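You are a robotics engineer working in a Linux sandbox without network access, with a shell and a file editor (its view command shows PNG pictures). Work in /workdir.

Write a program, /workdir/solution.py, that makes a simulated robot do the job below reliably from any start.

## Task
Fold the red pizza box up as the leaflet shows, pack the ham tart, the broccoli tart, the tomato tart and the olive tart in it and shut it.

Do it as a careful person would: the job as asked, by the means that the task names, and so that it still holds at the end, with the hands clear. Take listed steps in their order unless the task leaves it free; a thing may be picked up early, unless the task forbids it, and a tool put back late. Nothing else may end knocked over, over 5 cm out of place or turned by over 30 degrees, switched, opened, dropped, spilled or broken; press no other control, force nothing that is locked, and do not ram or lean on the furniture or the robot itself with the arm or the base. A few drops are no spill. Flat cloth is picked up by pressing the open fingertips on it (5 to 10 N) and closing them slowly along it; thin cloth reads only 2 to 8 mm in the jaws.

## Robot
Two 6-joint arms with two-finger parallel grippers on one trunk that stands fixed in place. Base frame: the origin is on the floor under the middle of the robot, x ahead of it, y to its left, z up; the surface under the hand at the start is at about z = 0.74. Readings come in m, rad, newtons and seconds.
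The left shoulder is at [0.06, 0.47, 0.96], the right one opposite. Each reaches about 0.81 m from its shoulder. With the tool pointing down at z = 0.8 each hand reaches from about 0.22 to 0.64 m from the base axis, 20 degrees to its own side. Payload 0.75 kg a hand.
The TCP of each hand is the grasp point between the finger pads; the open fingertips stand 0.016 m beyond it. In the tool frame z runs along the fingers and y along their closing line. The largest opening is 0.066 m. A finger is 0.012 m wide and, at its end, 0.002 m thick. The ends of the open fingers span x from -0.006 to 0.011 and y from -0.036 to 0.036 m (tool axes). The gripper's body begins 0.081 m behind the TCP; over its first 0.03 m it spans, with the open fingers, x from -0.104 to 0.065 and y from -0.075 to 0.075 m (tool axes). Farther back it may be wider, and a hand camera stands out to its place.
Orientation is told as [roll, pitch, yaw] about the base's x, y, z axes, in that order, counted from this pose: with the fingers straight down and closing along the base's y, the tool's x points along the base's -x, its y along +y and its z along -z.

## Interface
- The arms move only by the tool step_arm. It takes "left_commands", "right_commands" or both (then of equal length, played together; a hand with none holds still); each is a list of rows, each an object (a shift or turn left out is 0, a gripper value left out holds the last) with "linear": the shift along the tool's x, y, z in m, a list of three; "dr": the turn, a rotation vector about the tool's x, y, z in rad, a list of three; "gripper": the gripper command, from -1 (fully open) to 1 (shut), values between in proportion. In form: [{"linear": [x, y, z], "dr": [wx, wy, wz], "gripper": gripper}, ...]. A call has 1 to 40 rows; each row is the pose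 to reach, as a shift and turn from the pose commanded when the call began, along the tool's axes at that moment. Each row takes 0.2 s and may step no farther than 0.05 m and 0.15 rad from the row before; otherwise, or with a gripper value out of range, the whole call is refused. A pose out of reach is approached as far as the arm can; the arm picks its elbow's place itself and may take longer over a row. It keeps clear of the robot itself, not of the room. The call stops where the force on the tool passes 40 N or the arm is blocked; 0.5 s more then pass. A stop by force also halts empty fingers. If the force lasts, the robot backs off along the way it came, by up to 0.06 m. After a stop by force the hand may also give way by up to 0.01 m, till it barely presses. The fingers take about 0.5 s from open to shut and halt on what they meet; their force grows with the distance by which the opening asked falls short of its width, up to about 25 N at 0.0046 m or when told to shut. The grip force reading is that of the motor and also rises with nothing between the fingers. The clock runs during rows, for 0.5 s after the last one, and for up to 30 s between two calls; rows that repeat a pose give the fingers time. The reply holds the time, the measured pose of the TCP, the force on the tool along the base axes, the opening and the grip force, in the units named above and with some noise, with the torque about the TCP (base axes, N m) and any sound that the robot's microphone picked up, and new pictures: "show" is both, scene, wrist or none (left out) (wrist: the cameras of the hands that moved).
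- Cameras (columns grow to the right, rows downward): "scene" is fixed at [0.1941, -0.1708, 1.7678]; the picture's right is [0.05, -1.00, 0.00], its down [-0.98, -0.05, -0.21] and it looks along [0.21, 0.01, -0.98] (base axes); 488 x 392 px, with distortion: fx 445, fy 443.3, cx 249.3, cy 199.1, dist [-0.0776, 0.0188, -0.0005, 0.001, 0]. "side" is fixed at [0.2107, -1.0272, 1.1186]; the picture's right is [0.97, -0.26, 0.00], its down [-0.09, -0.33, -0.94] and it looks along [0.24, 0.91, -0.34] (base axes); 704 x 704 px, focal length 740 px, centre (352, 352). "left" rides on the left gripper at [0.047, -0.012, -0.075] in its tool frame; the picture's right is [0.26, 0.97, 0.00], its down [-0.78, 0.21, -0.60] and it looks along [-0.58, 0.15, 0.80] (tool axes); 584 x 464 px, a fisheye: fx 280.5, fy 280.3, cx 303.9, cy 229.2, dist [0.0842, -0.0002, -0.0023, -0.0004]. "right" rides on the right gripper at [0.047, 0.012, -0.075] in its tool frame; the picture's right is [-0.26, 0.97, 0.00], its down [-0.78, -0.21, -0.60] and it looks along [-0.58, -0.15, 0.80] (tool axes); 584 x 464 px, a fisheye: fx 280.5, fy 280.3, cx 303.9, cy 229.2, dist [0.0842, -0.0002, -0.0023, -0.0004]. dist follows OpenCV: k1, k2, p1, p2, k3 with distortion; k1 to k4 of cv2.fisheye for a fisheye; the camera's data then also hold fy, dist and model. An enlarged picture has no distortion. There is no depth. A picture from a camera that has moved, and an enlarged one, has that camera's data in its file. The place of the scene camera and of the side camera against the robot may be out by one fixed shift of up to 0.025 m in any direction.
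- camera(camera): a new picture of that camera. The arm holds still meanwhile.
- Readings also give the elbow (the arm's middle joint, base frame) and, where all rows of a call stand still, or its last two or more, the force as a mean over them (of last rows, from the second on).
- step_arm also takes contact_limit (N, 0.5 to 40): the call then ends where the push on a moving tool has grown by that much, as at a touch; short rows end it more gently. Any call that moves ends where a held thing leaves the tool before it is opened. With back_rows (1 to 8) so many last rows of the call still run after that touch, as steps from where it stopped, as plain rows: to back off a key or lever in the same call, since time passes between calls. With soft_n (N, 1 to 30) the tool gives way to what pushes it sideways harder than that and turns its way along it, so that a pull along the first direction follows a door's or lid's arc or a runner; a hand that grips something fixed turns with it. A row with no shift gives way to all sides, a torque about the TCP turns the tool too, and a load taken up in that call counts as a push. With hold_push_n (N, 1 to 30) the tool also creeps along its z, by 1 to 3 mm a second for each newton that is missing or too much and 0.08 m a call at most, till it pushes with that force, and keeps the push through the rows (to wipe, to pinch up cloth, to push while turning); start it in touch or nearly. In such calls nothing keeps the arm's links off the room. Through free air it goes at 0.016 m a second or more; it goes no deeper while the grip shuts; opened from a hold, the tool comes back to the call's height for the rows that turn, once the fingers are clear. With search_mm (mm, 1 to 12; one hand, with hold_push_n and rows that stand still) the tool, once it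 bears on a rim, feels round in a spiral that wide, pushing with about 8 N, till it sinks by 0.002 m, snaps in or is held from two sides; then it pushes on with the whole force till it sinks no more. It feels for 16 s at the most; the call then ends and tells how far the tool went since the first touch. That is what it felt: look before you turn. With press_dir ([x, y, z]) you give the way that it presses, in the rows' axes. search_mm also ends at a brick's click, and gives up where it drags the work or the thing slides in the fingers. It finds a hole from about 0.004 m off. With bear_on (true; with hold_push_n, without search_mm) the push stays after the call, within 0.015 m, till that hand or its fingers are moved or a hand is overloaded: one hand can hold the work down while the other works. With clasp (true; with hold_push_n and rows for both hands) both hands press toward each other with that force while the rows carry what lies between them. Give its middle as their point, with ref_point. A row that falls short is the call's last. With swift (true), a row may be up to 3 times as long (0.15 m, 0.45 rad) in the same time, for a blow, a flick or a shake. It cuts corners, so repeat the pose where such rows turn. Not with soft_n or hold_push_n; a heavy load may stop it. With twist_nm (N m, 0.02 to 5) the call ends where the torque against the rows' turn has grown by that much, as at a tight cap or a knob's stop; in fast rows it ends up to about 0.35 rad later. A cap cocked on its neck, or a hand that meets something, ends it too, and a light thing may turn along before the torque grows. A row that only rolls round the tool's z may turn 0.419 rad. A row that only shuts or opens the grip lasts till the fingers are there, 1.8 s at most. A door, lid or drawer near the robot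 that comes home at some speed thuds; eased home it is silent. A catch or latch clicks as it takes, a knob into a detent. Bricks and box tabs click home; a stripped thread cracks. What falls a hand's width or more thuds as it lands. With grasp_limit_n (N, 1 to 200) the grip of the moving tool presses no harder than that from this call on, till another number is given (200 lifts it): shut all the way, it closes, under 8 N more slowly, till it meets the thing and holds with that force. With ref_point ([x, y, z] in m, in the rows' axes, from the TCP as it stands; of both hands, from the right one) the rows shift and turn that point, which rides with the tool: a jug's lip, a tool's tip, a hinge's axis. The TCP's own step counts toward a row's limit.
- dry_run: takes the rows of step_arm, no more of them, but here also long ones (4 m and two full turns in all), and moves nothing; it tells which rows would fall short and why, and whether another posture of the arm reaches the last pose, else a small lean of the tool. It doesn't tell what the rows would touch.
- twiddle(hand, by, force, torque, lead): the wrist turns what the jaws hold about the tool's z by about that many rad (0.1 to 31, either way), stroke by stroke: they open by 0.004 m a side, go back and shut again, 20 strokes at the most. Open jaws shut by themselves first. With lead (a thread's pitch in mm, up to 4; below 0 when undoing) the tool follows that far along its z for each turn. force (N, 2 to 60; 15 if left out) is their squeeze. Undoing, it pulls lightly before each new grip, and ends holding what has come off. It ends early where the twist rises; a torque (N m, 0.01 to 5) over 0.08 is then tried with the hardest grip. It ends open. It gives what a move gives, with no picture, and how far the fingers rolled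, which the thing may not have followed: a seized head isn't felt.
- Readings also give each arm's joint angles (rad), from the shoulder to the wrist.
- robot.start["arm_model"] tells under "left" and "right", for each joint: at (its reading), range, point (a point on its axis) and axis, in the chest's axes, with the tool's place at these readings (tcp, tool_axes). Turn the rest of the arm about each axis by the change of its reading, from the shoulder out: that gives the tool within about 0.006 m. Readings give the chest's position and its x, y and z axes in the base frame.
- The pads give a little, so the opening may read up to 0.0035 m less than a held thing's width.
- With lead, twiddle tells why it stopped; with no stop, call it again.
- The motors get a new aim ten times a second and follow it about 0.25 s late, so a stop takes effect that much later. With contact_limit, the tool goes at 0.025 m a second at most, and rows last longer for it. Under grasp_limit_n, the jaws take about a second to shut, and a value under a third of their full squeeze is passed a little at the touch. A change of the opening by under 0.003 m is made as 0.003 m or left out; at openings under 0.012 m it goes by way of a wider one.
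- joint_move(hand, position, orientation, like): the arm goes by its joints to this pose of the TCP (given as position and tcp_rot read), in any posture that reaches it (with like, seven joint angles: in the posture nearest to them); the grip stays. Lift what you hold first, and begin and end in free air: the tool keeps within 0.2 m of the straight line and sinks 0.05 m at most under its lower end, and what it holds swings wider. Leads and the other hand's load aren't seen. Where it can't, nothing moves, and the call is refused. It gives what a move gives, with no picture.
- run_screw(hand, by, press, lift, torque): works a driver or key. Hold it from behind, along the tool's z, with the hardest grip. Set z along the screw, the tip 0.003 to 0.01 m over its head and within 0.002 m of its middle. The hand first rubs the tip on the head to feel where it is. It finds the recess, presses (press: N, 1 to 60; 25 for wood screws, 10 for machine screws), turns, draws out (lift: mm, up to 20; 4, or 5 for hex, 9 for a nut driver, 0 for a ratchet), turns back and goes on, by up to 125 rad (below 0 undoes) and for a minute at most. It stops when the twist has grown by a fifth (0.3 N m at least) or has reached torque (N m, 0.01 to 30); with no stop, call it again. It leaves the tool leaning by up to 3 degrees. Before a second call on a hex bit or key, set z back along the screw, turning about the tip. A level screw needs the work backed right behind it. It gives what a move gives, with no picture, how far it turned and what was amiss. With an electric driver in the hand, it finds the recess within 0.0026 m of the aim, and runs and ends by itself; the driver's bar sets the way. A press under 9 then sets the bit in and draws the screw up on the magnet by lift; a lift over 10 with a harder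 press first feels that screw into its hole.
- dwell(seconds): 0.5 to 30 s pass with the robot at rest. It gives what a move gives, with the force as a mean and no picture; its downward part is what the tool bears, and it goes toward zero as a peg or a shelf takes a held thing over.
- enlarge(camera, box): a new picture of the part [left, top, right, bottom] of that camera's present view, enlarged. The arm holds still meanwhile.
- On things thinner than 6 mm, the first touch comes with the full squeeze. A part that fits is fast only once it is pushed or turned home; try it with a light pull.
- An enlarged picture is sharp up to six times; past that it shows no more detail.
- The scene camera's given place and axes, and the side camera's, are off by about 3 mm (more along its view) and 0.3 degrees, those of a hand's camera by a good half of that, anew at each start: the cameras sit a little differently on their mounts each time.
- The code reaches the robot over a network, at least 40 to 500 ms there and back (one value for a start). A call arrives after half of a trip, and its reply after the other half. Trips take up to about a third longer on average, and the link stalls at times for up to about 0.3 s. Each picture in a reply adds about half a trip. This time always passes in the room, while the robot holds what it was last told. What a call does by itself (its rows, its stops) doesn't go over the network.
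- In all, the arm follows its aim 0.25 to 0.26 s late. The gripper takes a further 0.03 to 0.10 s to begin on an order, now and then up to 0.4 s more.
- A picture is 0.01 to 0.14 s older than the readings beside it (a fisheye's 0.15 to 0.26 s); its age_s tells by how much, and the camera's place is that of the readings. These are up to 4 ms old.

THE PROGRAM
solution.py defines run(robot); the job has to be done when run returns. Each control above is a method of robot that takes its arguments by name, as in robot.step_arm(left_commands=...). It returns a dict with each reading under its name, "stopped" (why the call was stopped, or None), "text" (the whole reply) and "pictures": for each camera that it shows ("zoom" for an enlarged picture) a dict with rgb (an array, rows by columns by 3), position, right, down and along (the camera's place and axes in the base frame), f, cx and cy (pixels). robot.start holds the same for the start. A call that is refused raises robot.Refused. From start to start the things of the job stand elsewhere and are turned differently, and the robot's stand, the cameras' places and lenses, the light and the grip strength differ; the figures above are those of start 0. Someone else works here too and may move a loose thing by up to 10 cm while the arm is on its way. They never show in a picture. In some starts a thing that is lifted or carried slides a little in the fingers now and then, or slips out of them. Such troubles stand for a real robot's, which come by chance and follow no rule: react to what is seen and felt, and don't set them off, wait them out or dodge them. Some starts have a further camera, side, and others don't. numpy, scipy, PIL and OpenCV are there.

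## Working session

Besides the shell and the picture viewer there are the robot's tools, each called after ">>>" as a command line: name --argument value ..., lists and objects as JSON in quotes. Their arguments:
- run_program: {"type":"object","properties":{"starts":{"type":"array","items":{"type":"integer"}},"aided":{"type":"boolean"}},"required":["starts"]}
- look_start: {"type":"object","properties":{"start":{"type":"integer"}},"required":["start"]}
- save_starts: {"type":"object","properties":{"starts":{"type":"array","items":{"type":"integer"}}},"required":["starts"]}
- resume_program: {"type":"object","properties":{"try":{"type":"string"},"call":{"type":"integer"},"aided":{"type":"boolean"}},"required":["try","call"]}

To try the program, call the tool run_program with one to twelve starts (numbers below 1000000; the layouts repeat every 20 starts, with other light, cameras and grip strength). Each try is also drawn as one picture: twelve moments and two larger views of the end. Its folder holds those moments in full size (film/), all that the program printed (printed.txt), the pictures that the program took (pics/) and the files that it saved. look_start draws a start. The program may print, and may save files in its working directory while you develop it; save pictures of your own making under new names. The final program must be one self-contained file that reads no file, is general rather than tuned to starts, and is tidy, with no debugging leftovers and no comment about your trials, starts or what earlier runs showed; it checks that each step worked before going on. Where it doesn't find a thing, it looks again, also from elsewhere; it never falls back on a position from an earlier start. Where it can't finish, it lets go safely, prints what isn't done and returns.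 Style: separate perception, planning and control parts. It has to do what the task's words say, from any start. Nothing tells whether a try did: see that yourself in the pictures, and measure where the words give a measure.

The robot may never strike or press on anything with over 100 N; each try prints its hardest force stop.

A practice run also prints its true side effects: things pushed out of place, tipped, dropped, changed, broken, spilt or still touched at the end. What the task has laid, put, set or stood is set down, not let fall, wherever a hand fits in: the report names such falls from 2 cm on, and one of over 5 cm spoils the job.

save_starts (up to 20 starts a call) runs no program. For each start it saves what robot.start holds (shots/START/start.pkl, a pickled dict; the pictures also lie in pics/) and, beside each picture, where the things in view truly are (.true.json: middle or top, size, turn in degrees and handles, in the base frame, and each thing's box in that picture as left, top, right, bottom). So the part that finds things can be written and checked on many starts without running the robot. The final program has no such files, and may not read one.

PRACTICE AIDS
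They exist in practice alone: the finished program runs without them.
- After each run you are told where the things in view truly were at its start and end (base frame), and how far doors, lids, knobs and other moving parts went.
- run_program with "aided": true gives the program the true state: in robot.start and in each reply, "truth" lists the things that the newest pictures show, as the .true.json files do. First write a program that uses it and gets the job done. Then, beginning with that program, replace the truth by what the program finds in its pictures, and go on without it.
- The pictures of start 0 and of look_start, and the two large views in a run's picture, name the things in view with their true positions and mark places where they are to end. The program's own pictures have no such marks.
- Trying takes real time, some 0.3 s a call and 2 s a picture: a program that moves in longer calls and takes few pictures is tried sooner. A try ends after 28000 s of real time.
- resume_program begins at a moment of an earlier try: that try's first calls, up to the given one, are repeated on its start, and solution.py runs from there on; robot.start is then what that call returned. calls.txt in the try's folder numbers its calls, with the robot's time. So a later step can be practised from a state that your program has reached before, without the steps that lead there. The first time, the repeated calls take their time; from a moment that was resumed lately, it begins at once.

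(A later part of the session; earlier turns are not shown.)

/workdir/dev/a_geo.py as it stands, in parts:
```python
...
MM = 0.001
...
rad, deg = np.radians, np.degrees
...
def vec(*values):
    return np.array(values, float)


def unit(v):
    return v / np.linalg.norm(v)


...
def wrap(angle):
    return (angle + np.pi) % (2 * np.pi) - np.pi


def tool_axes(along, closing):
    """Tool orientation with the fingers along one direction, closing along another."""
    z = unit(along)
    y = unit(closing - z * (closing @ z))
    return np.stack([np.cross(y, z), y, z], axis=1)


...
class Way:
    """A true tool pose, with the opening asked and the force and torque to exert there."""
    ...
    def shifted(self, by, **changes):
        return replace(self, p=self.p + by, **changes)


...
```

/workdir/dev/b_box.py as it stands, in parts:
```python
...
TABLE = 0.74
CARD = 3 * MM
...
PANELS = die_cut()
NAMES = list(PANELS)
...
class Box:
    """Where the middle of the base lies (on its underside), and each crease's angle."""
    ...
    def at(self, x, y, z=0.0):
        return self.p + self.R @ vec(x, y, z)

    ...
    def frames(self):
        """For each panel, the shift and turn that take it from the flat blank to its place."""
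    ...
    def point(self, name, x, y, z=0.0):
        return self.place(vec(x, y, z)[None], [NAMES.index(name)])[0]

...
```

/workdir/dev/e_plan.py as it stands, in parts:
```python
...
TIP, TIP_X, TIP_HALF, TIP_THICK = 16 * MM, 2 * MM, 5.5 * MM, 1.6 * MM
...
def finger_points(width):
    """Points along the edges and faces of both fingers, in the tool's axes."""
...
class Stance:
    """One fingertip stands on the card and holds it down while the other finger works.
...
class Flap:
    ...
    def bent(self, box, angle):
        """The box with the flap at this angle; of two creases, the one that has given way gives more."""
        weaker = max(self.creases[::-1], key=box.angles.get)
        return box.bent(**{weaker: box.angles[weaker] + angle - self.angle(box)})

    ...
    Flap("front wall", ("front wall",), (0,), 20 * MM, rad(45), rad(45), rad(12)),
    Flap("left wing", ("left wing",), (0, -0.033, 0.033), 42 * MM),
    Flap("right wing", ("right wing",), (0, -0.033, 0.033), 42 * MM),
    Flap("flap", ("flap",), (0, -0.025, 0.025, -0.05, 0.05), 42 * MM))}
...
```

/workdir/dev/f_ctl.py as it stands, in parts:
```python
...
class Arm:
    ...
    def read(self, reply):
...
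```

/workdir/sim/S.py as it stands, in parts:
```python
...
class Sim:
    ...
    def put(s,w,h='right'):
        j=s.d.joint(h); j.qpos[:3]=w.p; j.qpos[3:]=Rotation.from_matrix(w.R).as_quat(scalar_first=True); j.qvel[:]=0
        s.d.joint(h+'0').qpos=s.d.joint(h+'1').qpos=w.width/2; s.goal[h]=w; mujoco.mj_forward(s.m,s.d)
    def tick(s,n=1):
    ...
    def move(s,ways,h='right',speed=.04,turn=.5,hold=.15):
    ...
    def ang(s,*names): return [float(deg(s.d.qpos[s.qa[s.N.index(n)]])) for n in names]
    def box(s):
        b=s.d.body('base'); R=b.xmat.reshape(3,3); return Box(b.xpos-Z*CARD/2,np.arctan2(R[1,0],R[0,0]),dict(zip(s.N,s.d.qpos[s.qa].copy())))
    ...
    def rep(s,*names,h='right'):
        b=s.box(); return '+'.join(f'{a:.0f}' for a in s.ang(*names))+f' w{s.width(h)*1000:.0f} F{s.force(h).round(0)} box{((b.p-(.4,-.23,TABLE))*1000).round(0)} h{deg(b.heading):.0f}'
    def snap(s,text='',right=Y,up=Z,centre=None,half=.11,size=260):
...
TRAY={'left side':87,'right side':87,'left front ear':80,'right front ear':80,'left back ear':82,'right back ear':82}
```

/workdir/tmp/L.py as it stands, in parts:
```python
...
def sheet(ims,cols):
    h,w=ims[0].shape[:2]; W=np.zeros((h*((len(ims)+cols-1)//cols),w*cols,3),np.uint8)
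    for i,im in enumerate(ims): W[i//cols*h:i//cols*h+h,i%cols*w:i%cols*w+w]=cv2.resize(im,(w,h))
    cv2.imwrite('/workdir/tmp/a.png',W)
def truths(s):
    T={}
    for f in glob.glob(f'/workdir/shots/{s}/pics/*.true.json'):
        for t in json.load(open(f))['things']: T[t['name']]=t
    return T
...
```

```bash
cd /workdir
ls runs/048_start0 runs/048_start0/* | head -60; ls start0/pics; cat sim/S.py; cat tmp/L.py; cat dev/mont.py
```

```text
runs/048_start0/calls.txt
runs/048_start0/ck_f30.pkl
runs/048_start0/ck_f90.pkl
runs/048_start0/ck_lw.pkl
runs/048_start0/ck_rw.pkl
runs/048_start0/film.png
runs/048_start0/look454.pkl
runs/048_start0/look465.pkl
runs/048_start0/look473.pkl
runs/048_start0/look481.pkl
runs/048_start0/look492.pkl
runs/048_start0/look494.pkl
runs/048_start0/look502.pkl
runs/048_start0/look513.pkl
runs/048_start0/look523.pkl
runs/048_start0/look532.pkl
runs/048_start0/look534.pkl
runs/048_start0/look545.pkl
runs/048_start0/look554.pkl
runs/048_start0/look556.pkl
runs/048_start0/look564.pkl
runs/048_start0/printed.txt
runs/048_start0/solution.py

runs/048_start0:
calls.txt
ck_f30.pkl
ck_f90.pkl
ck_lw.pkl
ck_rw.pkl
film.png
look454.pkl
look465.pkl
look473.pkl
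look481.pkl
look492.pkl
look494.pkl
look502.pkl
look513.pkl
look523.pkl
look532.pkl
look534.pkl
look545.pkl
look554.pkl
look556.pkl
look564.pkl
printed.txt
solution.py
000_left.json
000_left.png
000_right.json
000_right.png
000_scene.json
000_scene.png
000_side.json
000_side.png
exec(open('/workdir/tmp/L.py').read())
import mujoco
def V(a): return ' '.join(f'{x:.6g}' for x in np.ravel(a))
LEN={'front wall':176,'wall top':169,'inner wall':169,'back wall':176,'lid':164,'flap':152}
class Sim:
    "my own model of the blank and two floating hands"
    def __init__(s,rest={},peak={},mu_t=.25,mu_c=.4,mu_f=.55,My=.3,scale={},p=(.4,-.23),heading=0.,klin=(2500,2500,1300),start={},lock=False,tarts=False):
        meshes=[];
        def body(n):
            P=PANELS[n]; o=PANELS[P.parent].hinge*(P.parent!='base') if P.parent else None
            h=P.hinge*(n!='base'); c=P.corners-h
            if n=='base': c=c*(85/86.5,90/91.6,1)
            meshes.append(f'<mesh name="{n}" vertex="{V(np.concatenate([c+Z*CARD/2,c-Z*CARD/2]))}"/>')
            g=f'<geom name="{n}" type="mesh" mesh="{n}" density="170" friction="{mu_c}" rgba=".8 .25 .25 1" contype="1" conaffinity="7"/>'
            if n=='base': head=f'<body name="base" pos="{p[0]} {p[1]} {TABLE+CARD/2}" euler="0 0 {heading}"><freejoint/>'
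            else: head=f'<body name="{n}" pos="{V(h-o)}"><joint name="{n}" axis="{V(np.cross(P.out,Z))}" range="-1.6 2.7" armature="2e-5" damping=".002"/>'
            return head+g+''.join(body(k) for k,q in PANELS.items() if q.parent==n)+'</body>'
        blank=body('base')
        F=finger_points(0.)[:120].reshape(20,6,3); tip,root=F[0],F[-1]; ext=root+(root-tip)*(27/70)*vec(.3,.3,1)
        meshes.append(f'<mesh name="f0" vertex="{V(np.concatenate([tip,root,ext]))}"/><mesh name="f1" vertex="{V(np.concatenate([tip,root,ext])*(1,-1,1))}"/>')
        hands=''
        for h,y in (('right',-.2),('left',.2)):
            fs=''.join(f'<body name="{h}{i}"><joint name="{h}{i}" type="slide" axis="0 {1-2*i} 0" range="0 .033" damping="60" armature=".2"/><geom name="{h}{i}" type="mesh" mesh="f{i}" mass=".03" friction="{mu_f}" priority="2" contype="2" conaffinity="5" rgba=".3 .3 .3 1"/></body>' for i in (0,1))
            hands+=f'<body name="{h}" pos=".35 {y} 1.1" euler="0 3.14159 0" gravcomp="1"><freejoint name="{h}"/><inertial pos="0 0 0" mass="1" diaginertia=".005 .005 .005"/><geom name="{h}palm" type="box" size=".0845 .075 .015" pos="-.0195 0 -.096" contype="2" conaffinity="5" rgba=".5 .5 .5 .25"/>{fs.replace("<body ","<body gravcomp=\"1\" ")}</body>'
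        eq=''.join(f'<joint joint1="{h}0" joint2="{h}1" solref=".004 1"/>' for h in ('right','left'))
        if lock: eq+=''.join(f'<joint joint1="{n}" polycoef="1.5708 0 0 0 0" solref=".004 1"/>' for n in ('front wall','wall top','inner wall'))
        xml=f'''<mujoco><compiler angle="radian"/><option timestep=".001" cone="elliptic" impratio="10" integrator="implicitfast"/><default><geom solref=".004 1" solimp=".95 .99 .001"/></default><asset>{''.join(meshes)}</asset><worldbody>
<geom name="table" type="plane" size="1 1 .1" pos="0 0 {TABLE}" friction="{mu_t}" priority="1" contype="4" conaffinity="3"/>{blank}{hands}</worldbody><equality>{eq}</equality></mujoco>'''
        s.m=m=mujoco.MjModel.from_xml_string(xml); s.d=d=mujoco.MjData(m); s.N=NAMES[1:]
        s.qa=np.array([m.joint(n).qposadr[0] for n in s.N]); s.da=np.array([m.joint(n).dofadr[0] for n in s.N]); s.ja=np.array([m.joint(n).id for n in s.N])
        s.My=np.array([My*scale.get(n,1)*LEN.get(n,48 if 'ear' in n else 159 if 'wing' in n else 176)/176 for n in s.N])
        s.rest=rad([float(rest.get(n,0)) for n in s.N]); s.peak=np.array([rad(peak[n]) if n in peak else r/.65+rad(15.5) if r>0 else rad(15.5) for n,r in zip(s.N,s.rest)])
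        d.qpos[s.qa]=[rad(start[n]) if n in start else r for n,r in zip(s.N,s.rest)]; s.klin=np.array(klin,float); s.grip=25.
        mujoco.mj_forward(m,d); s.goal={h:Way(*s.pose(h)) for h in ('right','left')}; s.frames=[]; s.vel={}
        for h in s.goal: d.joint(h+'0').qpos=d.joint(h+'1').qpos=.033
        s.law()
    def pose(s,h='right'): b=s.d.body(h); return b.xpos.copy(),b.xmat.reshape(3,3).copy()
    def width(s,h='right'): return s.d.joint(h+'0').qpos[0]+s.d.joint(h+'1').qpos[0]
    def law(s):
        q=s.d.qpos[s.qa]; e=rad(15.5); s.peak=np.maximum(s.peak,q)
        s.rest=np.maximum(s.rest,.63*(q-e)); s.rest=np.minimum(s.rest,q+rad(20))
        k=s.My/(e+.37*(s.peak-e)); m=s.m
        m.jnt_stiffness[s.ja]=k; m.qpos_spring[s.qa]=s.rest; m.dof_frictionloss[s.da]=k*rad(3)
    def put(s,w,h='right'):
        j=s.d.joint(h); j.qpos[:3]=w.p; j.qpos[3:]=Rotation.from_matrix(w.R).as_quat(scalar_first=True); j.qvel[:]=0
        s.d.joint(h+'0').qpos=s.d.joint(h+'1').qpos=w.width/2; s.goal[h]=w; mujoco.mj_forward(s.m,s.d)
    def tick(s,n=1):
        d=s.d
        for _ in range(n):
            for h,w in s.goal.items():
                p,R=s.pose(h); j=d.joint(h); da=s.m.joint(h).dofadr[0]
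                s.m.dof_damping[da:da+3]=150; s.m.dof_damping[da+3:da+6]=2
                f=s.klin*(w.p-p)+w.force+150*s.vel.get(h,0); E=w.R@R.T; t=40*.5*vec(E[2,1]-E[1,2],E[0,2]-E[2,0],E[1,0]-E[0,1])+w.torque
                d.xfrc_applied[s.m.body(h).id]=np.concatenate([f,t]); g=np.clip((w.width-(.0046 if w.width<=0 else 0)-s.width(h))*25/.0046,-s.grip,25)
                d.joint(h+'0').qfrc_applied=d.joint(h+'1').qfrc_applied=g
            s.law(); mujoco.mj_step(s.m,d,4)
    def move(s,ways,h='right',speed=.04,turn=.5,hold=.15):
        if not isinstance(ways,dict): ways={h:ways}
        for i in range(len(next(iter(ways.values())))):
            a={h:s.goal[h] for h in ways}; b={h:ways[h][i] for h in ways}
            T=max(max(np.linalg.norm(b[h].p-a[h].p)/speed,np.linalg.norm(rotvec(a[h].R.T@b[h].R))/turn,abs(b[h].width-a[h].width)/.1,np.linalg.norm(b[h].force-a[h].force)/60,.02) for h in a)
            n=int(T/.02)+1
            s.vel={h:(b[h].p-a[h].p)/(n*.02) for h in a}
            for k in range(n):
                for h in a: s.goal[h]=a[h].toward(b[h],(k+1)/n)
                s.tick(5)
        s.vel={}; s.tick(int(hold/.004))
    def ang(s,*names): return [float(deg(s.d.qpos[s.qa[s.N.index(n)]])) for n in names]
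    def box(s):
        b=s.d.body('base'); R=b.xmat.reshape(3,3); return Box(b.xpos-Z*CARD/2,np.arctan2(R[1,0],R[0,0]),dict(zip(s.N,s.d.qpos[s.qa].copy())))
    def force(s,h='right'): w=s.goal[h]; return s.klin*(w.p-s.pose(h)[0])+w.force
    def rep(s,*names,h='right'):
        b=s.box(); return '+'.join(f'{a:.0f}' for a in s.ang(*names))+f' w{s.width(h)*1000:.0f} F{s.force(h).round(0)} box{((b.p-(.4,-.23,TABLE))*1000).round(0)} h{deg(b.heading):.0f}'
    def snap(s,text='',right=Y,up=Z,centre=None,half=.11,size=260):
        m,d=s.m,s.d; im=np.full((size,size,3),255,np.uint8); c=s.box().at(0,.08,.06) if centre is None else centre
        px=lambda P:np.stack([size/2+(P-c)@right/half*size/2,size/2-(P-c)@up/half*size/2],-1)
        for g in range(1,m.ngeom):
            if m.geom_type[g]==7: i=m.geom_dataid[g]; v=m.mesh_vert[m.mesh_vertadr[i]:m.mesh_vertadr[i]+m.mesh_vertnum[i]]
            else: v=np.array([(a,b,e) for a in(-1,1) for b in(-1,1) for e in(-1,1)])*m.geom_size[g]
            P=d.geom_xpos[g]+v@d.geom_xmat[g].reshape(3,3).T; n=m.geom(g).name
            col=(0,140,0) if 'ear' in n or 'wing' in n else (200,170,170) if 'side' in n else (0,0,220) if n in PANELS else (60,60,60)
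            cv2.polylines(im,[cv2.convexHull((px(P)*16).astype(np.int32))],True,col,1,cv2.LINE_AA,4)
        cv2.putText(im,text,(2,12),0,.38,(0,0,0)); s.frames.append(im)
TRAY={'left side':87,'right side':87,'left front ear':80,'right front ear':80,'left back ear':82,'right back ear':82}
import glob,json,pickle,sys,time
exec(''.join(open(f).read() for f in sorted(glob.glob('/workdir/dev/[a-w]_*.py'))))
np.set_printoptions(precision=1, suppress=True, linewidth=160)
def load(p):
    d=json.load(open(p+'.json')); d['rgb']=cv2.imread(p+'.png')[...,::-1].copy(); return d
def draw(v,s,k=1):
    im=cv2.resize(v.rgb[...,::-1],None,fx=k,fy=k); m=cv2.resize(v.clear,None,fx=k,fy=k)
    cv2.drawContours(im,cv2.findContours(m,cv2.RETR_LIST,cv2.CHAIN_APPROX_SIMPLE)[0],-1,(255,255,0))
    if s:
        for q in expected_edges(v,s.box).pixels: cv2.circle(im,(int((q[0]+.5)*k),int((q[1]+.5)*k)),1,(255,0,0),-1)
        for q in s.edges.pixels: cv2.circle(im,(int((q[0]+.5)*k),int((q[1]+.5)*k)),1,(0,255,0),-1)
    return im
def sheet(ims,cols):
    h,w=ims[0].shape[:2]; W=np.zeros((h*((len(ims)+cols-1)//cols),w*cols,3),np.uint8)
    for i,im in enumerate(ims): W[i//cols*h:i//cols*h+h,i%cols*w:i%cols*w+w]=cv2.resize(im,(w,h))
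    cv2.imwrite('/workdir/tmp/a.png',W)
def truths(s):
    T={}
    for f in glob.glob(f'/workdir/shots/{s}/pics/*.true.json'):
        for t in json.load(open(f))['things']: T[t['name']]=t
    return T
def looks(run):
    out=[]
    for f in sorted(glob.glob(run+'/look*.pkl')):
        n=int(f.split('look')[-1][:-4]); p,R,piv,clear,bp,h,ang,T,(c,png)=pickle.load(open(f,'rb'))
        v=View(dict(c,rgb=cv2.imdecode(png,1))); v.p,v.R,v.pivot=p,R,piv; v.clear=np.unpackbits(clear)[:v.clear.size].reshape(v.clear.shape)
        out.append((n,v,Box(bp,h,ang),T))
    return out
import sys
from PIL import Image,ImageDraw
def mont(files,cols,w,out='tmp/a.png'):
    ims=[Image.open(f).convert('RGB') for f in files]
    ims=[im.resize((w,int(im.height*w/im.width)),Image.LANCZOS) for im in ims]
    h=max(im.height for im in ims); rows=(len(ims)+cols-1)//cols
    W=Image.new('RGB',(cols*w,rows*h))
    for i,(f,im) in enumerate(zip(files,ims)):
        ImageDraw.Draw(im).text((3,3),f.split('/')[-1][:-4],fill=(255,255,0)); W.paste(im,((i%cols)*w,(i//cols)*h))
    W.save(out)
if __name__=='__main__': mont(sys.argv[3:],int(sys.argv[1]),int(sys.argv[2]))
```

View /workdir/start0/pics/000_scene.png

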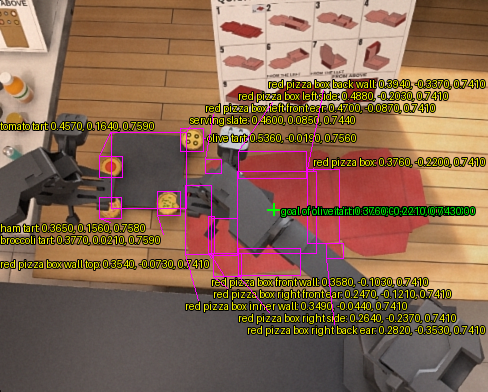

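```bash
cd /workdir && cat > tmp/t6.py <<'E'
exec(open('/workdir/tmp/L.py').read())
for s in range(20):
    T=truths(s)
    if s==0:
        for k,t in T.items():
            if 'box' not in k or k=='red pizza box' or 'lid' in k: print(t)
    b=T['red pizza box']; c=np.array(b['centre']); box=Box(vec(c[0],c[1],TABLE),rad(b.get('yaw_deg',b.get('turn',0)))+np.pi) if 0 else None
    sl=T.get('serving slate')
    print(s,np.array(b['centre'][:2])*1000,'slate',np.array(sl['centre'][:2])*1000,[v for k,v in sl.items() if 'yaw' in k or 'turn' in k],' '.join(n[0]+str((np.array(T[n+' tart']['centre'])*1000-(0,0,740)).round().astype(int)) for n in ('ham','broccoli','tomato','olive') if n+' tart' in T))
E
python3 tmp/t6.py; cat sim/a6.py | head -30; tail -5 runs/048_start0/printed.txt
```

```text
{'name': 'red pizza box', 'centre': [0.376, -0.22, 0.741], 'size': [0.173, 0.183, 0.003], 'yaw': -171.0, 'tilt': 0, 'foot_top_z': [0.74, 0.743], 'box': [-44, -28, 123, 172]}
{'name': 'ham tart', 'centre': [0.365, 0.156, 0.758], 'size': [0.054, 0.054, 0.022], 'yaw': 80.0, 'tilt': 21, 'foot_top_z': [0.736, 0.779], 'box': [278, 91, 328, 141]}
{'name': 'broccoli tart', 'centre': [0.377, 0.021, 0.759], 'size': [0.054, 0.054, 0.022], 'yaw': 151.0, 'tilt': 0, 'foot_top_z': [0.748, 0.77], 'box': [148, 80, 203, 135]}
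{'name': 'tomato tart', 'centre': [0.457, 0.164, 0.759], 'size': [0.054, 0.054, 0.022], 'yaw': 106.0, 'tilt': 0, 'foot_top_z': [0.748, 0.77], 'box': [269, 170, 314, 212]}
{'name': 'olive tart', 'centre': [0.536, -0.019, 0.756], 'size': [0.054, 0.054, 0.022], 'yaw': -139.0, 'tilt': 14, 'foot_top_z': [0.736, 0.775]}
{'name': 'serving slate', 'centre': [0.46, 0.085, 0.744], 'size': [0.18, 0.18, 0.008], 'yaw': -90.0, 'tilt': 0, 'foot_top_z': [0.74, 0.748], 'box': [154, 95, 313, 240]}
0 [ 376. -220.] slate [460.  85.] [-90.0] h[365 156  18] b[377  21  19] t[457 164  19] o[536 -19  16]
1 [ 369. -335.] slate [392.  53.] [-95.0] h[324 122  19] b[331 -17  19] t[492 113  18] o[435 -12  19]
exec(open('/workdir/sim/S.py').read())
N=['front wall','wall top','inner wall','left side','left front ear']
A=lambda S,n=3:'+'.join(f'{a:.0f}' for a in S.ang(*N[:n]))
for lap,drag in ((16,0),(20,0),(20,3),(24,3)):
  L=[]; ok=0; rng=np.random.default_rng(1)
  for i in range(24):
        inner,mu_t,mu_f,mu_c,sc=rng.uniform((30,.25,.4,.35,.7),(55,.8,.7,.6,1.1)); err=rng.uniform(-2.5,2.5,2)
        S=Sim({**TRAY,'front wall':rng.uniform(48,54),'wall top':5,'inner wall':inner,'left side':81,'right side':81},peak={'inner wall':152,'front wall':90,'left side':150,'right side':150},mu_c=mu_c,mu_t=mu_t,mu_f=mu_f,scale={'inner wall':sc}); S.tick(50)
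        P=[w.shifted(vec(0,*err)*MM) for w in lock_path(S.box(),1,lap*MM,drag*MM)]; S.put(P[0]); S.move([P[1]]); L=[]; F=0
        for w in P[2:]: S.move([w],hold=0.05); L.append(A(S)+f'/{-S.force()[2]:.0f}'); F=max(F,-S.force()[2])
        good=sum(S.ang(*N[:3]))>255; ok+=good
        if not good or F>30: print('  ',vec(inner,mu_t*100,mu_f*100,mu_c*100,sc*100,*err).round(),*L)
  print(lap,drag,ok)
dwelt T153
  saw#564 n86 0.60 [ 415.1 -231. ] z0.9 h-1.5 107 T92
   CHEAT f:107>92
   all wt:93 f:92 lw:91 lbe:80 rw:92 rfe:90 rbe:82
## f90 call 564 t 1466Traceback (most recent call last):
  File "/workdir/tmp/t6.py", line 9, in <module>
    print(s,np.array(b['centre'][:2])*1000,'slate',np.array(sl['centre'][:2])*1000,[v for k,v in sl.items() if 'yaw' in k or 'turn' in k],' '.join(n[0]+str((np.array(T[n+' tart']['centre'])*1000-(0,0,740)).round().astype(int)) for n in ('ham','broccoli','tomato','olive') if n+' tart' in T))
                                                            ~~^^^^^^^^^^
TypeError: 'NoneType' object is not subscriptable
```

```bash
cd /workdir && cat > tmp/t6.py <<'E'
exec(open('/workdir/tmp/L.py').read())
for s in range(20):
    T=truths(s)
    b=T['red pizza box']
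    sl=T.get('serving slate')
    print(s,(np.array(b['centre'][:2])*1000).astype(int),int(deg(wrap(rad(b['yaw'])+np.pi))),'sl',*(((np.array(sl['centre'][:2])*1000).astype(int),int(sl['yaw'])) if sl else [[k for k in T if 'box' not in k and 'tart' not in k]]),' '.join(n[0]+str((np.array(T[n+' tart']['centre'])*1000-(0,0,740)).round().astype(int)) for n in ('ham','broccoli','tomato','olive') if n+' tart' in T))
E
python3 tmp/t6.py; ls shots
```

```text
0 [ 376 -220] 9 sl [460  85] -90 h[365 156  18] b[377  21  19] t[457 164  19] o[536 -19  16]
1 [ 369 -335] 20 sl [392  53] -95 h[324 122  19] b[331 -17  19] t[492 113  18] o[435 -12  19]
2 [ 435 -351] 15 sl [] h[444 117  19] b[409 -41  16] t[590  84  19] o[509   5  19]
3 [ 409 -199] -39 sl [450 188] -96 h[411 237  19] b[388 155  19] t[499 227  19] o[457 129  19]
4 [ 332 -212] -26 sl [425 144] -94 h[381 224  19] b[323 121  17] t[471 185  19] o[442  63  19]
5 [ 370 -272] -8 sl [441  80] -90 h[397 124  19] b[397  36  19] t[537 181  16] o[485  36  19]
6 [ 377 -198] -19 sl [466 131] -102 h[485 225  17] b[414  97  19] t[545 157  19] o[500  79  19]
7 [ 333 -194] 18 sl [422 196] -100 h[333 275  16] b[313 161  16] t[473 232  19] o[482 107  19]
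8 [ 369 -369] 11 sl [] h[440  40  19] b[357  69  16] t[525  48  19] o[ 539 -119   16]
9 [ 339 -308] -4 sl [410  49] -92 h[313 109  17] b[365   7  19] t[402 107  19] o[510 -47  16]
10 [ 332 -176] 24 sl [410 135] -90 h[314 185  17] b[367  58  19] t[439 223  19] o[484  68  19]
11 [ 447 -181] -22 sl [476 160] -98 h[406 245  19] b[423 160  19] t[542 201  19] o[542  89  19]
12 [ 407 -288] -13 sl [] h[339 176  19] b[335  57  19] t[455 130  19] o[451  43  19]
13 [ 372 -349] 18 sl [430 110] -109 h[396 180  19] b[322  83  18] t[507 160  19] o[491  22  19]
14 [ 416 -190] -39 sl [458 199] -97 h[414 287  19] b[377 121  19] t[537 225  19] o[521  96  18]
15 [ 367 -242] 11 sl [402 135] -99 h[343 240  18] b[346  74  19] t[462 191  19] o[439  84  19]
16 [ 419 -224] -13 sl [] h[411 108  19] b[418  11  19] t[576 159  17] o[576  24  18]
17 [ 443 -200] -13 sl [515 129] -93 h[422 193  17] b[558 105  19] t[513 207  19] o[613 194  18]
18 [ 406 -196] -1 sl [451 196] -83 h[364 280  18] b[376 154  19] t[502 262  19] o[542 165  19]
19 [ 394 -258] -32 sl [408  78] -87 h[353 146  19] b[398  38  19] t[505 153  16] o[509  27  17]
0
1
10
11
12
13
14
15
16
17
18
19
2
3
4
5
6
7
8
9
```

```bash
cd /workdir && cat >> dev/e_plan.py <<'E'
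def lid_at(box, back, lid):
    return box.bent(**{"back wall": rad(back), "lid": rad(lid)})


def side_hold(box, sign, width, height=0.0, press=0.0, tilt=rad(50)):
    """The fingers, slanting in from the front, astride the side wall that is nearer to the robot."""
    R = tool_axes(-box.R @ Y * np.sin(tilt) - Z * np.cos(tilt), box.R @ X * sign)
    foot, force = R @ vec(TIP_X, 0, TIP), -Z * press
    return Way(box.at(PANELS["right side"].hinge[0], 15 * MM, 36 * MM + height) - foot, R, width, force, np.cross(foot, force))


def flap_grip(box, sign, width, back_off=0.0):
    """The fingers astride the lid's flap, along its faces."""
    panel = PANELS["flap"]
    R = box.frames()[1][NAMES.index("flap")]
    out = R @ panel.out
    return Way(box.point("flap", *panel.hinge) + out * (18 * MM + TIP + back_off), tool_axes(-out, R[:, 2] * sign), width)


def lid_push(box, sign, tilt, off=0.0, lap=18 * MM, press=0.0):
    """The open fingertips, side by side, on the lid's outer face near its flap."""
    R = tool_axes(box.R @ Y * np.sin(tilt) - Z * np.cos(tilt), box.R @ X * sign)
    spot = box.point("lid", 0, PANELS["flap"].hinge[1] + lap, -CARD / 2 - off)
    normal = -box.frames()[1][NAMES.index("lid")][:, 2]
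    points = finger_points(50 * MM) @ R.T
    foot = R @ vec(TIP_X, 0, TIP)
    along = -box.frames()[1][NAMES.index("lid")][:, 1]
    under = points[(points - foot) @ along < lap]
    return Way(spot - foot - normal * ((under - foot) @ normal).min(), R, 50 * MM, -Z * press, np.cross(foot, -Z * press))


E
cat > sim/a7.py <<'E'
exec(open('/workdir/sim/S.py').read())
N=['back wall','lid','flap','left wing','right side']
for wing,flap in ((91,92),(88,98),(80,100)):
    S=Sim({**TRAY,'left side':90,'right side':90,'left front ear':90,'right front ear':90,'front wall':90,'wall top':90,'inner wall':90,'left wing':wing,'right wing':wing,'flap':flap},mu_c=.5,mu_t=.55,mu_f=.6,My=.4,lock=True); S.tick(50)
    b=S.box(); sn=lambda t:S.snap(t,centre=vec(.4,-.33,.87),half=.26,size=300)
    S.put(side_hold(b,1,.03),'left'); S.move([side_hold(b,1,0.),side_hold(b,1,0.,press=14)],'left')
    S.put(flap_grip(b,1,.03)); S.move([flap_grip(b,1,0.)]+[flap_grip(lid_at(b,a,min(a,12)),1,0.) for a in range(0,46,5)]); print(S.rep(*N),S.force('left')); sn('lift')
    S.move([flap_grip(lid_at(b,a,0),1,0.) for a in (35,22)]+[flap_grip(lid_at(b,22,0),1,.03,o) for o in (0,.05)]); print(S.rep(*N))
    a0,l0=S.ang('back wall','lid')
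    S.put(lid_push(lid_at(b,a0,l0),1,rad(45),.01)); sn('push')
    for back,lid,tilt in ((30,8,45),(45,10,45),(60,12,45),(75,12,45),(90,12,45),(90,35,40),(-1,0,0),(90,45,35),(90,55,30),(90,65,25),(90,75,20),(90,80,20),(90,85,20),(90,90,20)):
        if back<0:
            sn('release'); S.move([side_hold(b,1,.03),side_hold(b,1,.03).shifted(vec(0,.05,.04)),side_hold(b,1,.03).shifted(vec(0,.2,.06))],'left',speed=.1)
        else: S.move([lid_push(lid_at(b,back,lid),1,rad(tilt))],speed=.08)
        print(back,lid,S.rep(*N),S.force('left').round())
        if lid==75: sn('75')
    S.move([lid_push(lid_at(b,back,lid),1,rad(tilt),.15)]); print('end',S.rep(*N)); sn('end')
sheet(S.frames,5)
E
python3 sim/a7.py
```

```text
42+14+96+91+90 w2 F[-1.  2. -0.] box[0. 1. 1.] h0 [  0.5  -1.  -10.6]
14+-1+92+91+89 w30 F[ 0. -0. -0.] box[1. 2. 0.] h1
30 8 29+7+92+91+89 w50 F[0. 1. 0.] box[1. 3. 1.] h1 [ -0.   0. -10.]
45 10 40+12+92+91+89 w50 F[0. 1. 1.] box[1. 3. 2.] h1 [ -1.  -1. -10.]
60 12 56+12+92+91+89 w50 F[-0.  1.  1.] box[1. 4. 3.] h1 [ -1.  -1. -10.]
75 12 71+12+92+91+89 w50 F[0. 2. 0.] box[2. 5. 3.] h2 [-2. -1. -9.]
90 12 87+12+92+91+89 w50 F[1. 2. 0.] box[1. 5. 3.] h1 [-1. -1. -9.]
90 35 90+27+91+91+89 w50 F[ -0.  15. -11.] box[1. 6. 5.] h2 [ -1.  -5. -10.]
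-1 0 52+9+92+91+90 w50 F[0. 0. 0.] box[ -9. 176.   8.] h2 [-0. -0. -0.]
90 45 52+9+92+91+90 w50 F[0. 0. 0.] box[ -4. 214.   2.] h0 [-0. -0. -0.]
90 55 53+10+92+91+90 w50 F[0. 0. 0.] box[ -3. 234.   0.] h0 [-0. -0. -0.]
90 65 52+9+92+91+90 w50 F[0. 0. 1.] box[ -3. 251.   1.] h0 [-0.  0. -0.]
90 75 53+10+96+91+90 w50 F[ 0.  1. -0.] box[ -3. 257.  -0.] h0 [-0.  0. -0.]
90 80 49+10+101+91+90 w50 F[ 0.  2. -4.] box[ -3. 276.  -0.] h0 [-0.  0. -0.]
90 85 44+8+107+91+90 w50 F[-0.  1. -2.] box[ -3. 297.  -0.] h0 [-0.  0. -0.]
90 90 42+6+97+91+90 w50 F[-0.  1. -1.] box[ -3. 327.   8.] h0 [-0.  0. -0.]
end 45+7+92+91+90 w50 F[-0.  0. -0.] box[ -3. 327.  -0.] h0
42+14+101+88+90 w2 F[-1.  2. -0.] box[0. 1. 1.] h0 [  0.5  -1.  -10.6]
14+-1+98+88+89 w30 F[ 0. -0. -0.] box[1. 2. 0.] h1
30 8 29+7+98+88+89 w50 F[0. 1. 0.] box[1. 3. 1.] h1 [ -0.   0. -10.]
45 10 40+12+98+88+89 w50 F[0. 1. 1.] box[1. 3. 2.] h1 [ -1.  -1. -10.]
60 12 56+12+98+88+89 w50 F[0. 1. 1.] box[1. 4. 3.] h1 [ -1.  -1. -10.]
75 12 71+12+98+88+89 w50 F[0. 2. 0.] box[2. 5. 3.] h1 [-2. -1. -9.]
90 12 87+12+98+88+89 w50 F[1. 2. 0.] box[1. 5. 3.] h1 [-1. -1. -9.]
90 35 90+27+97+88+89 w50 F[ -1.  15. -12.] box[1. 6. 5.] h2 [ -1.  -5. -11.]
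-1 0 52+9+98+88+90 w50 F[0. 0. 0.] box[ -7. 194.   3.] h0 [-0. -0. -0.]
90 45 52+9+98+88+90 w50 F[0. 0. 0.] box[ -6. 219.   0.] h0 [-0. -0. -0.]
90 55 52+9+98+88+90 w50 F[0. 0. 0.] box[ -6. 236.   0.] h0 [-0. -0. -0.]
90 65 52+9+98+88+90 w50 F[0. 0. 1.] box[ -6. 253.   0.] h0 [-0.  0. -0.]
90 75 52+9+98+88+90 w50 F[0. 0. 0.] box[ -6. 262.   1.] h0 [-0.  0. -0.]
90 80 48+8+102+88+90 w50 F[ 0.  0. -0.] box[ -6. 281.  -0.] h-0 [-0.  0. -0.]
90 85 44+7+108+88+90 w50 F[ 0.  1. -1.] box[ -6. 299.  -0.] h0 [-0.  0. -0.]
90 90 43+6+106+88+90 w50 F[-0.  1. -1.] box[ -6. 319.   7.] h0 [-0.  0. -0.]
end 45+6+98+88+90 w50 F[-0.  0. -0.] box[ -6. 319.  -0.] h0
42+14+103+80+90 w2 F[-1.  2. -0.] box[0. 1. 1.] h0 [  0.5  -1.  -10.6]
14+-1+100+80+89 w30 F[ 0. -0. -0.] box[1. 2. 0.] h1
30 8 29+7+100+80+89 w50 F[0. 1. 0.] box[1. 3. 1.] h1 [ -0.   0. -10.]
45 10 40+12+100+80+89 w50 F[0. 1. 1.] box[1. 3. 2.] h1 [ -1.  -1. -10.]
60 12 56+12+100+80+89 w50 F[0. 1. 1.] box[1. 3. 3.] h1 [ -1.  -1. -10.]
75 12 72+12+100+80+89 w50 F[0. 2. 0.] box[1. 4. 3.] h1 [-2. -1. -9.]
90 12 87+12+100+80+89 w50 F[0. 2. 0.] box[1. 5. 3.] h1 [-2. -1. -9.]
90 35 90+26+100+80+89 w50 F[ -1.  16. -12.] box[1. 6. 5.] h2 [ -1.  -5. -11.]
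-1 0 52+9+100+80+90 w50 F[0. 0. 0.] box[ -8. 192.   4.] h0 [-0. -0. -0.]
90 45 52+9+100+80+90 w50 F[0. 0. 0.] box[ -6. 220.   1.] h0 [-0. -0. -0.]
90 55 52+9+100+80+90 w50 F[0. 0. 0.] box[ -6. 236.   1.] h0 [-0. -0. -0.]
90 65 52+9+100+80+90 w50 F[0. 0. 1.] box[ -6. 253.   0.] h0 [-0.  0. -0.]
90 75 52+9+100+80+90 w50 F[0. 0. 0.] box[ -6. 262.   1.] h0 [-0.  0. -0.]
90 80 49+8+103+80+90 w50 F[-0.  0. -0.] box[ -6. 282.  -0.] h0 [-0.  0. -0.]
90 85 44+7+108+80+90 w50 F[-0.  1. -1.] box[ -7. 299.  -0.] h0 [-0.  0. -0.]
90 90 43+6+108+80+90 w50 F[-0.  1. -1.] box[ -7. 317.   7.] h0 [-0.  0. -0.]
end 45+6+100+80+90 w50 F[-0.  0. -0.] box[ -7. 318.  -0.] h0
```

View /workdir/tmp/a.png

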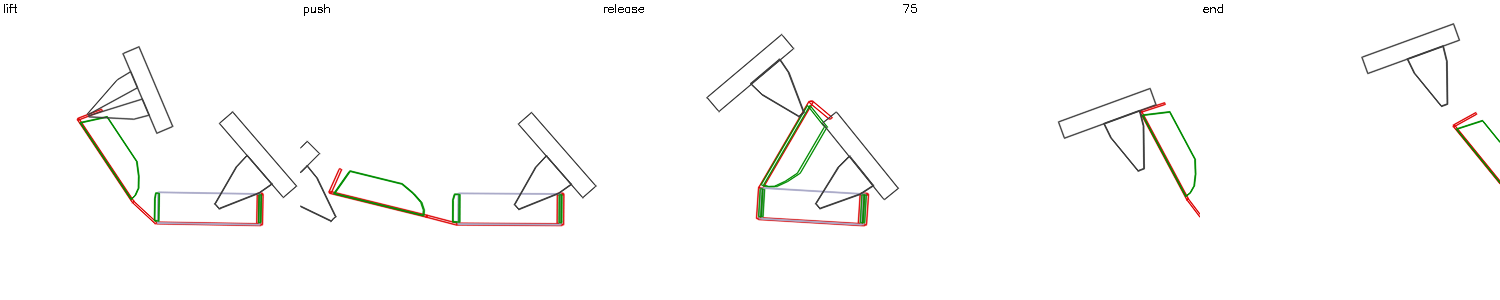

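```bash
cd /workdir && python3 - <<'E'
s=open('dev/e_plan.py').read()
s=s.replace('15 * MM, 36 * MM + height) - foot','0.0, 41 * MM + height) - foot')
s+='''def lid_fork(box, sign, tilt, width, off=0.0, press=0.0):
    """The corner between lid and flap caught between the fingertips, and pressed toward the back crease."""
    axes = box.frames()[1]
    lid, flap = axes[NAMES.index("lid")], axes[NAMES.index("flap")]
    corner = box.point("flap", *PANELS["flap"].hinge) - (lid[:, 2] + flap[:, 2]) * (CARD / 2 + off)
    R = Stance(corner, box.R @ Y, sign).axes(tilt)
    behind = np.linalg.lstsq(np.stack([-lid[:, 1], -flap[:, 1]], axis=1), R[:, 1] * sign * width, rcond=None)[0][0]
    force = unit(box.at(0, -40 * MM) - corner) * press
    return Way(corner + lid[:, 1] * behind - R @ vec(TIP_X, -sign * width / 2, TIP), R, width, force)


'''
open('dev/e_plan.py','w').write(s)
E
cat > sim/a8.py <<'E'
exec(open('/workdir/sim/S.py').read())
N=['back wall','lid','flap','left wing','right side']
for wing,flap,sc,err in ((91,92,1,(0,0)),(91,92,1.3,(3,-3)),(91,92,.75,(-3,3))):
    S=Sim({**TRAY,'left side':90,'right side':90,'left front ear':90,'right front ear':90,'front wall':90,'wall top':90,'inner wall':90,'left wing':wing,'right wing':wing,'flap':flap,'back wall':51,'lid':8},scale={'lid':sc},mu_c=.5,mu_t=.55,mu_f=.6,My=.4,lock=True); S.tick(50)
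    b=S.box(); b.p=b.p+vec(0,*err)*MM; sn=lambda t:S.snap(t,centre=vec(.4,-.28,.87),half=.2,size=300)
    S.put(lid_fork(lid_at(b,51,8),1,rad(58),.025,.01)); sn('put')
    for back,lid,tilt,w,F in ((58,11,55,20,0),(64,16,50,14,4),(66,25,42,14,8),(68,38,30,14,9),(72,50,15,14,7),(78,60,0,14,5),(83,70,-12,14,3),(86,77,-18,14,2),(88,84,-20,14,2),(90,90,-20,14,2)):
        S.move([lid_fork(lid_at(b,back,lid),1,rad(tilt),w*MM,press=F)],speed=.08)
        print(back,lid,S.rep(*N))
        if lid in (25,60,77): sn(str(lid))
    S.move([S.goal['right'].shifted(Z*.15)]); print('end',S.rep(*N)); sn('end')
sheet(S.frames,5)
E
python3 sim/a8.py
```

```text
58 11 54+10+92+91+90 w20 F[ 0.  1. -2.] box[-1. 20. -0.] h-0
64 16 59+15+92+91+90 w14 F[ 0.  2. -7.] box[-1. 20. -0.] h-0
66 25 59+12+93+91+90 w14 F[-0.  0. -4.] box[-1. 59.  2.] h0
68 38 52+11+111+91+90 w14 F[-0.  1. -2.] box[-1. 95. -0.] h-0
72 50 49+7+92+91+90 w14 F[-0. -0.  0.] box[-1. 95. -0.] h-0
78 60 49+7+92+91+90 w14 F[-0. -0.  0.] box[-1. 95. -0.] h-0
83 70 49+7+92+91+90 w14 F[-0. -0.  1.] box[-1. 95. -0.] h-0
86 77 49+7+92+91+90 w14 F[-0. -0.  1.] box[-1. 95. -0.] h-0
88 84 49+7+92+91+90 w14 F[-0. -0.  1.] box[-1. 95. -0.] h-0
90 90 49+7+92+91+90 w14 F[-0. -0.  1.] box[-1. 95. -0.] h-0
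end 49+7+92+91+90 w14 F[ 0. -0. -0.] box[-1. 95. -0.] h-0
58 11 58+11+99+91+90 w20 F[-0.  1. -2.] box[ 0.  0. -0.] h-0
64 16 66+14+109+91+90 w15 F[ 0.  1. -4.] box[ 0.  0. -0.] h-0
66 25 71+19+110+91+90 w15 F[ 0.  1. -9.] box[ 0.  0. -0.] h-0
68 38 78+26+112+91+90 w15 F[  0.  -1. -13.] box[ 0.  0. -0.] h-0
72 50 79+42+112+91+90 w15 F[-0. -3. -9.] box[ 0.  0. -0.] h-0
78 60 84+54+109+91+90 w15 F[ 0. -3. -6.] box[ 0. -0. -0.] h0
83 70 89+65+104+91+90 w15 F[ 0. -3. -4.] box[ 0. -0. -0.] h0
86 77 90+73+98+91+90 w15 F[-0. -1. -3.] box[ 0. -0. -0.] h0
88 84 90+82+95+91+90 w14 F[ 0.  1. -2.] box[ 0. -0. -0.] h0
90 90 90+88+92+91+90 w14 F[  0.   3. -11.] box[-0. -0.  0.] h0
end 76+53+92+91+90 w14 F[ 0.  0. -1.] box[-0.  7. 33.] h0
58 11 52+14+98+91+90 w20 F[-0.  3. -6.] box[-0.  7. -0.] h0
64 16 57+19+99+91+90 w14 F[ 0.  2. -7.] box[-0.  7. -0.] h0
66 25 57+31+104+91+90 w13 F[  0.   2. -11.] box[-0.  7. -0.] h0
68 38 52+52+101+91+90 w14 F[ 0. -1. -8.] box[-0.  7. -0.] h0
72 50 55+61+104+91+90 w14 F[ 0. -1. -5.] box[-0.  7. -0.] h0
78 60 48+28+92+91+90 w14 F[ 0. -0.  0.] box[-0.  5. 10.] h0
83 70 50+30+92+91+90 w14 F[-0. -0.  1.] box[-0.  6. -0.] h0
86 77 50+30+92+91+90 w14 F[-0. -0.  1.] box[-0.  6. -0.] h0
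88 84 50+30+92+91+90 w14 F[-0. -0.  1.] box[-0.  6. -0.] h0
90 90 50+30+92+91+90 w14 F[-0. -0.  1.] box[-0.  6. -0.] h0
end 50+30+92+91+90 w14 F[ 0. -0. -0.] box[-0.  6. -0.] h0
```

View /workdir/tmp/a.png

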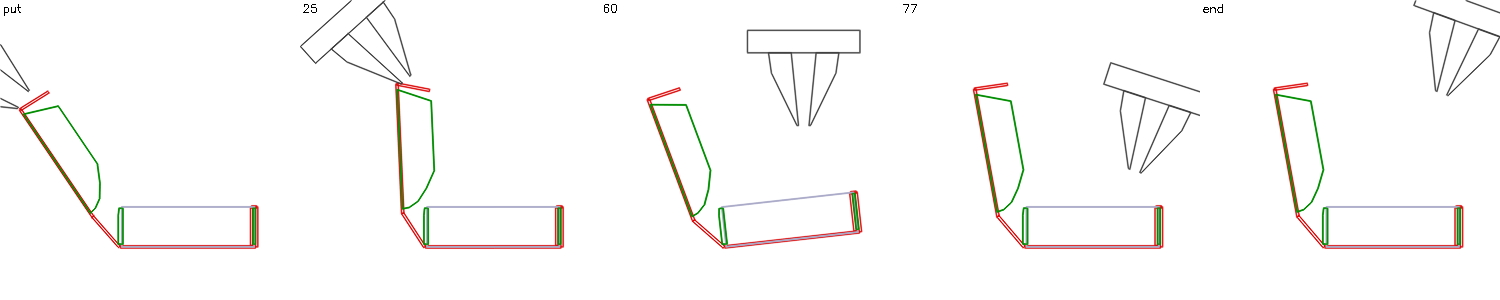

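```bash
cd /workdir && python3 - <<'E'
s=open('dev/e_plan.py').read()
i=s.index('def lid_fork'); s=s[:i]
i=s.index('def side_hold'); k=s.index('def flap_grip')
s=s[:i]+'''def side_press(box, shoulder, sign, height=0.0, back_off=0.0, press=0.0, tilt=rad(54)):
    """The shut fingers, slanting in from the shoulder, with their tip across the near side's top edge."""
    spot = box.point("right side", PANELS["right side"].corners[:, 0].min(), 24 * MM) + Z * height
    ahead = unit((spot - shoulder) * (1, 1, 0))
    R = tool_axes(ahead * np.sin(tilt) - Z * np.cos(tilt), Z * sign)
    foot, force = R @ vec(TIP_X, -sign * TIP_THICK, TIP), -Z * press
    return Way(spot - foot - R[:, 2] * back_off, R, 0.0, force, np.cross(foot, force))


'''+s[k:]
open('dev/e_plan.py','w').write(s)
E
cat > sim/a8.py <<'E'
exec(open('/workdir/sim/S.py').read())
N=['back wall','lid','flap','left wing','right side']; SH=vec(.06,.47,.96)
for wing,flap,sc,err,mu in ((91,92,1.3,(3,-3),.45),(91,92,.75,(-3,3),.6),(91,92,1,(0,0),.55)):
    S=Sim({**TRAY,'left side':90,'right side':90,'left front ear':90,'right front ear':90,'front wall':90,'wall top':90,'inner wall':90,'left wing':wing,'right wing':wing,'flap':flap,'back wall':51},scale={'lid':sc},mu_c=.5,mu_t=mu,mu_f=mu,My=.4,lock=True); S.tick(50)
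    b=S.box(); b.p=b.p+vec(0,*err)*MM; sn=lambda t:S.snap(t,centre=vec(.4,-.24,.87),half=.22,size=300)
    S.put(side_press(b,SH,1,.006),'left'); S.move([side_press(b,SH,1,press=20)],'left')
    S.put(lid_push(lid_at(b,51,0),1,rad(45),.01)); sn('put')
    for back,lid,tilt in ((60,8,45),(75,12,45),(90,12,45),(90,28,40),(90,44,35),(-1,0,0),(90,55,30),(88,65,25),(83,78,20),(83,90,20),(88,90,20),(90,90,20)):
        if back<0:
            sn('release'); S.move([side_press(b,SH,1,.004),side_press(b,SH,1,.004,.1)],'left',speed=.1)
        else: S.move([lid_push(lid_at(b,back,lid),1,rad(tilt))],speed=.08)
        print(back,lid,S.rep(*N),S.force('left').round())
        if lid==78: sn('78')
    sn('shut');S.move([S.goal['right'].shifted(Z*.15)]); print('end',S.rep(*N)); sn('end')
sheet(S.frames,5)
E
python3 sim/a8.py
```

```text
60 8 62+3+92+91+90 w50 F[-0.  0. -0.] box[ 1. 12. -0.] h2 [ -1.   8. -22.]
75 12 70+4+92+91+90 w50 F[-0.  1.  0.] box[-2. 43. -1.] h4 [ -1.   6. -22.]
90 12 78+6+92+91+90 w50 F[-0.  1.  0.] box[-4. 64. -1.] h4 [  0.   0. -21.]
90 28 88+8+92+91+90 w50 F[-0.  2.  0.] box[-3. 66. -1.] h3 [  1.  -3. -21.]
90 44 91+21+92+91+89 w50 F[-1.  4. -1.] box[-3. 71. -1.] h7 [  0.  -4. -21.]
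-1 0 52+4+92+91+90 w50 F[-0.  0.  0.] box[-20. 236.  -0.] h25 [ 0. -0. -0.]
90 55 55+5+92+91+90 w50 F[-0. -0.  1.] box[-20. 236.  -0.] h25 [ 0. -0. -0.]
88 65 55+5+92+91+90 w50 F[-0.  0.  1.] box[-22. 242.  -0.] h25 [ 0. -0. -0.]
83 78 55+5+98+91+90 w50 F[-0.  0. -0.] box[-23. 247.  -0.] h25 [-0.  0. -0.]
83 90 47+3+101+91+90 w50 F[-0.  1. -1.] box[-36. 301.   9.] h23 [-0.  0. -0.]
88 90 46+3+95+91+90 w50 F[ 0.  0. -0.] box[-36. 329.  18.] h21 [-0.  0. -0.]
90 90 46+3+98+91+90 w50 F[ 0.  0. -0.] box[-35. 332.  21.] h21 [-0.  0. -0.]
end 48+3+92+91+90 w50 F[ 0.  0. -0.] box[-36. 335.  -0.] h21
60 8 60+4+92+91+90 w50 F[-0.  0. -0.] box[ 0. 11. -0.] h1 [ -0.   6. -14.]
75 12 68+7+92+91+90 w50 F[-0.  0.  0.] box[-3. 42. -0.] h3 [  0.   3. -14.]
90 12 75+10+92+91+90 w50 F[-0.  1.  0.] box[-4. 59. -0.] h3 [  1.  -3. -14.]
90 28 85+13+92+91+90 w50 F[-0.  1.  0.] box[-3. 60. -0.] h4 [  1.  -3. -14.]
90 44 90+21+92+91+90 w50 F[-0.  2. -1.] box[-3. 63. -0.] h6 [  1.  -4. -14.]
-1 0 56+6+92+91+90 w50 F[0. 0. 0.] box[-20. 194.   7.] h8 [ 0. -0. -0.]
90 55 57+7+92+91+90 w50 F[0. 0. 0.] box[-16. 227.   1.] h5 [ 0. -0. -0.]
88 65 57+7+92+91+90 w50 F[0. 0. 0.] box[-15. 235.   1.] h4 [ 0. -0. -0.]
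83 78 57+7+92+91+90 w50 F[0. 0. 1.] box[-15. 241.   1.] h3 [-0.  0. -0.]
83 90 47+43+92+91+90 w50 F[  2.   5. -11.] box[-15. 237.  29.] h3 [-0.  0. -0.]
88 90 39+70+92+91+90 w50 F[ 0.  4. -8.] box[-15. 229.  49.] h3 [ 0.  0. -0.]
90 90 33+76+92+91+90 w50 F[-0.  4. -8.] box[-15. 229.  49.] h3 [ 0.  1. -1.]
end 50+39+92+91+90 w50 F[ 0.  0. -0.] box[-15. 244.  -0.] h3
60 8 61+3+92+91+90 w50 F[-0.  0. -0.] box[ 1. 11. -0.] h2 [ -1.   8. -18.]
75 12 69+5+92+91+90 w50 F[-0.  1.  0.] box[-2. 42. -0.] h3 [ -0.   5. -18.]
90 12 77+8+92+91+90 w50 F[-0.  1.  0.] box[-4. 62. -1.] h3 [  1.  -2. -18.]
90 28 87+10+92+91+90 w50 F[-0.  1.  0.] box[-3. 63. -1.] h3 [  1.  -4. -18.]
90 44 91+21+92+91+89 w50 F[-0.  3. -1.] box[-2. 67. -1.] h6 [  0.  -4. -18.]
-1 0 54+5+92+91+90 w50 F[-0.  0.  0.] box[-21. 232.  -0.] h12 [ 0. -0. -0.]
90 55 56+5+92+91+90 w50 F[0. 0. 0.] box[-21. 242.  -0.] h10 [ 0. -0. -0.]
88 65 56+5+92+91+90 w50 F[0. 0. 0.] box[-22. 252.  -0.] h8 [ 0. -0. -0.]
83 78 56+6+92+91+90 w50 F[0. 0. 1.] box[-22. 256.   0.] h7 [-0.  0. -0.]
83 90 48+4+106+91+90 w50 F[-0.  1. -2.] box[-22. 290.  -0.] h6 [-0.  0. -0.]
88 90 47+3+97+91+90 w50 F[ 0.  1. -1.] box[-13. 321.   8.] h3 [-0.  0. -0.]
90 90 47+3+98+91+90 w50 F[ 0.  1. -1.] box[ -9. 328.  12.] h2 [-0.  0. -0.]
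end 48+3+92+91+90 w50 F[ 0.  0. -0.] box[ -9. 329.  -0.] h2
```

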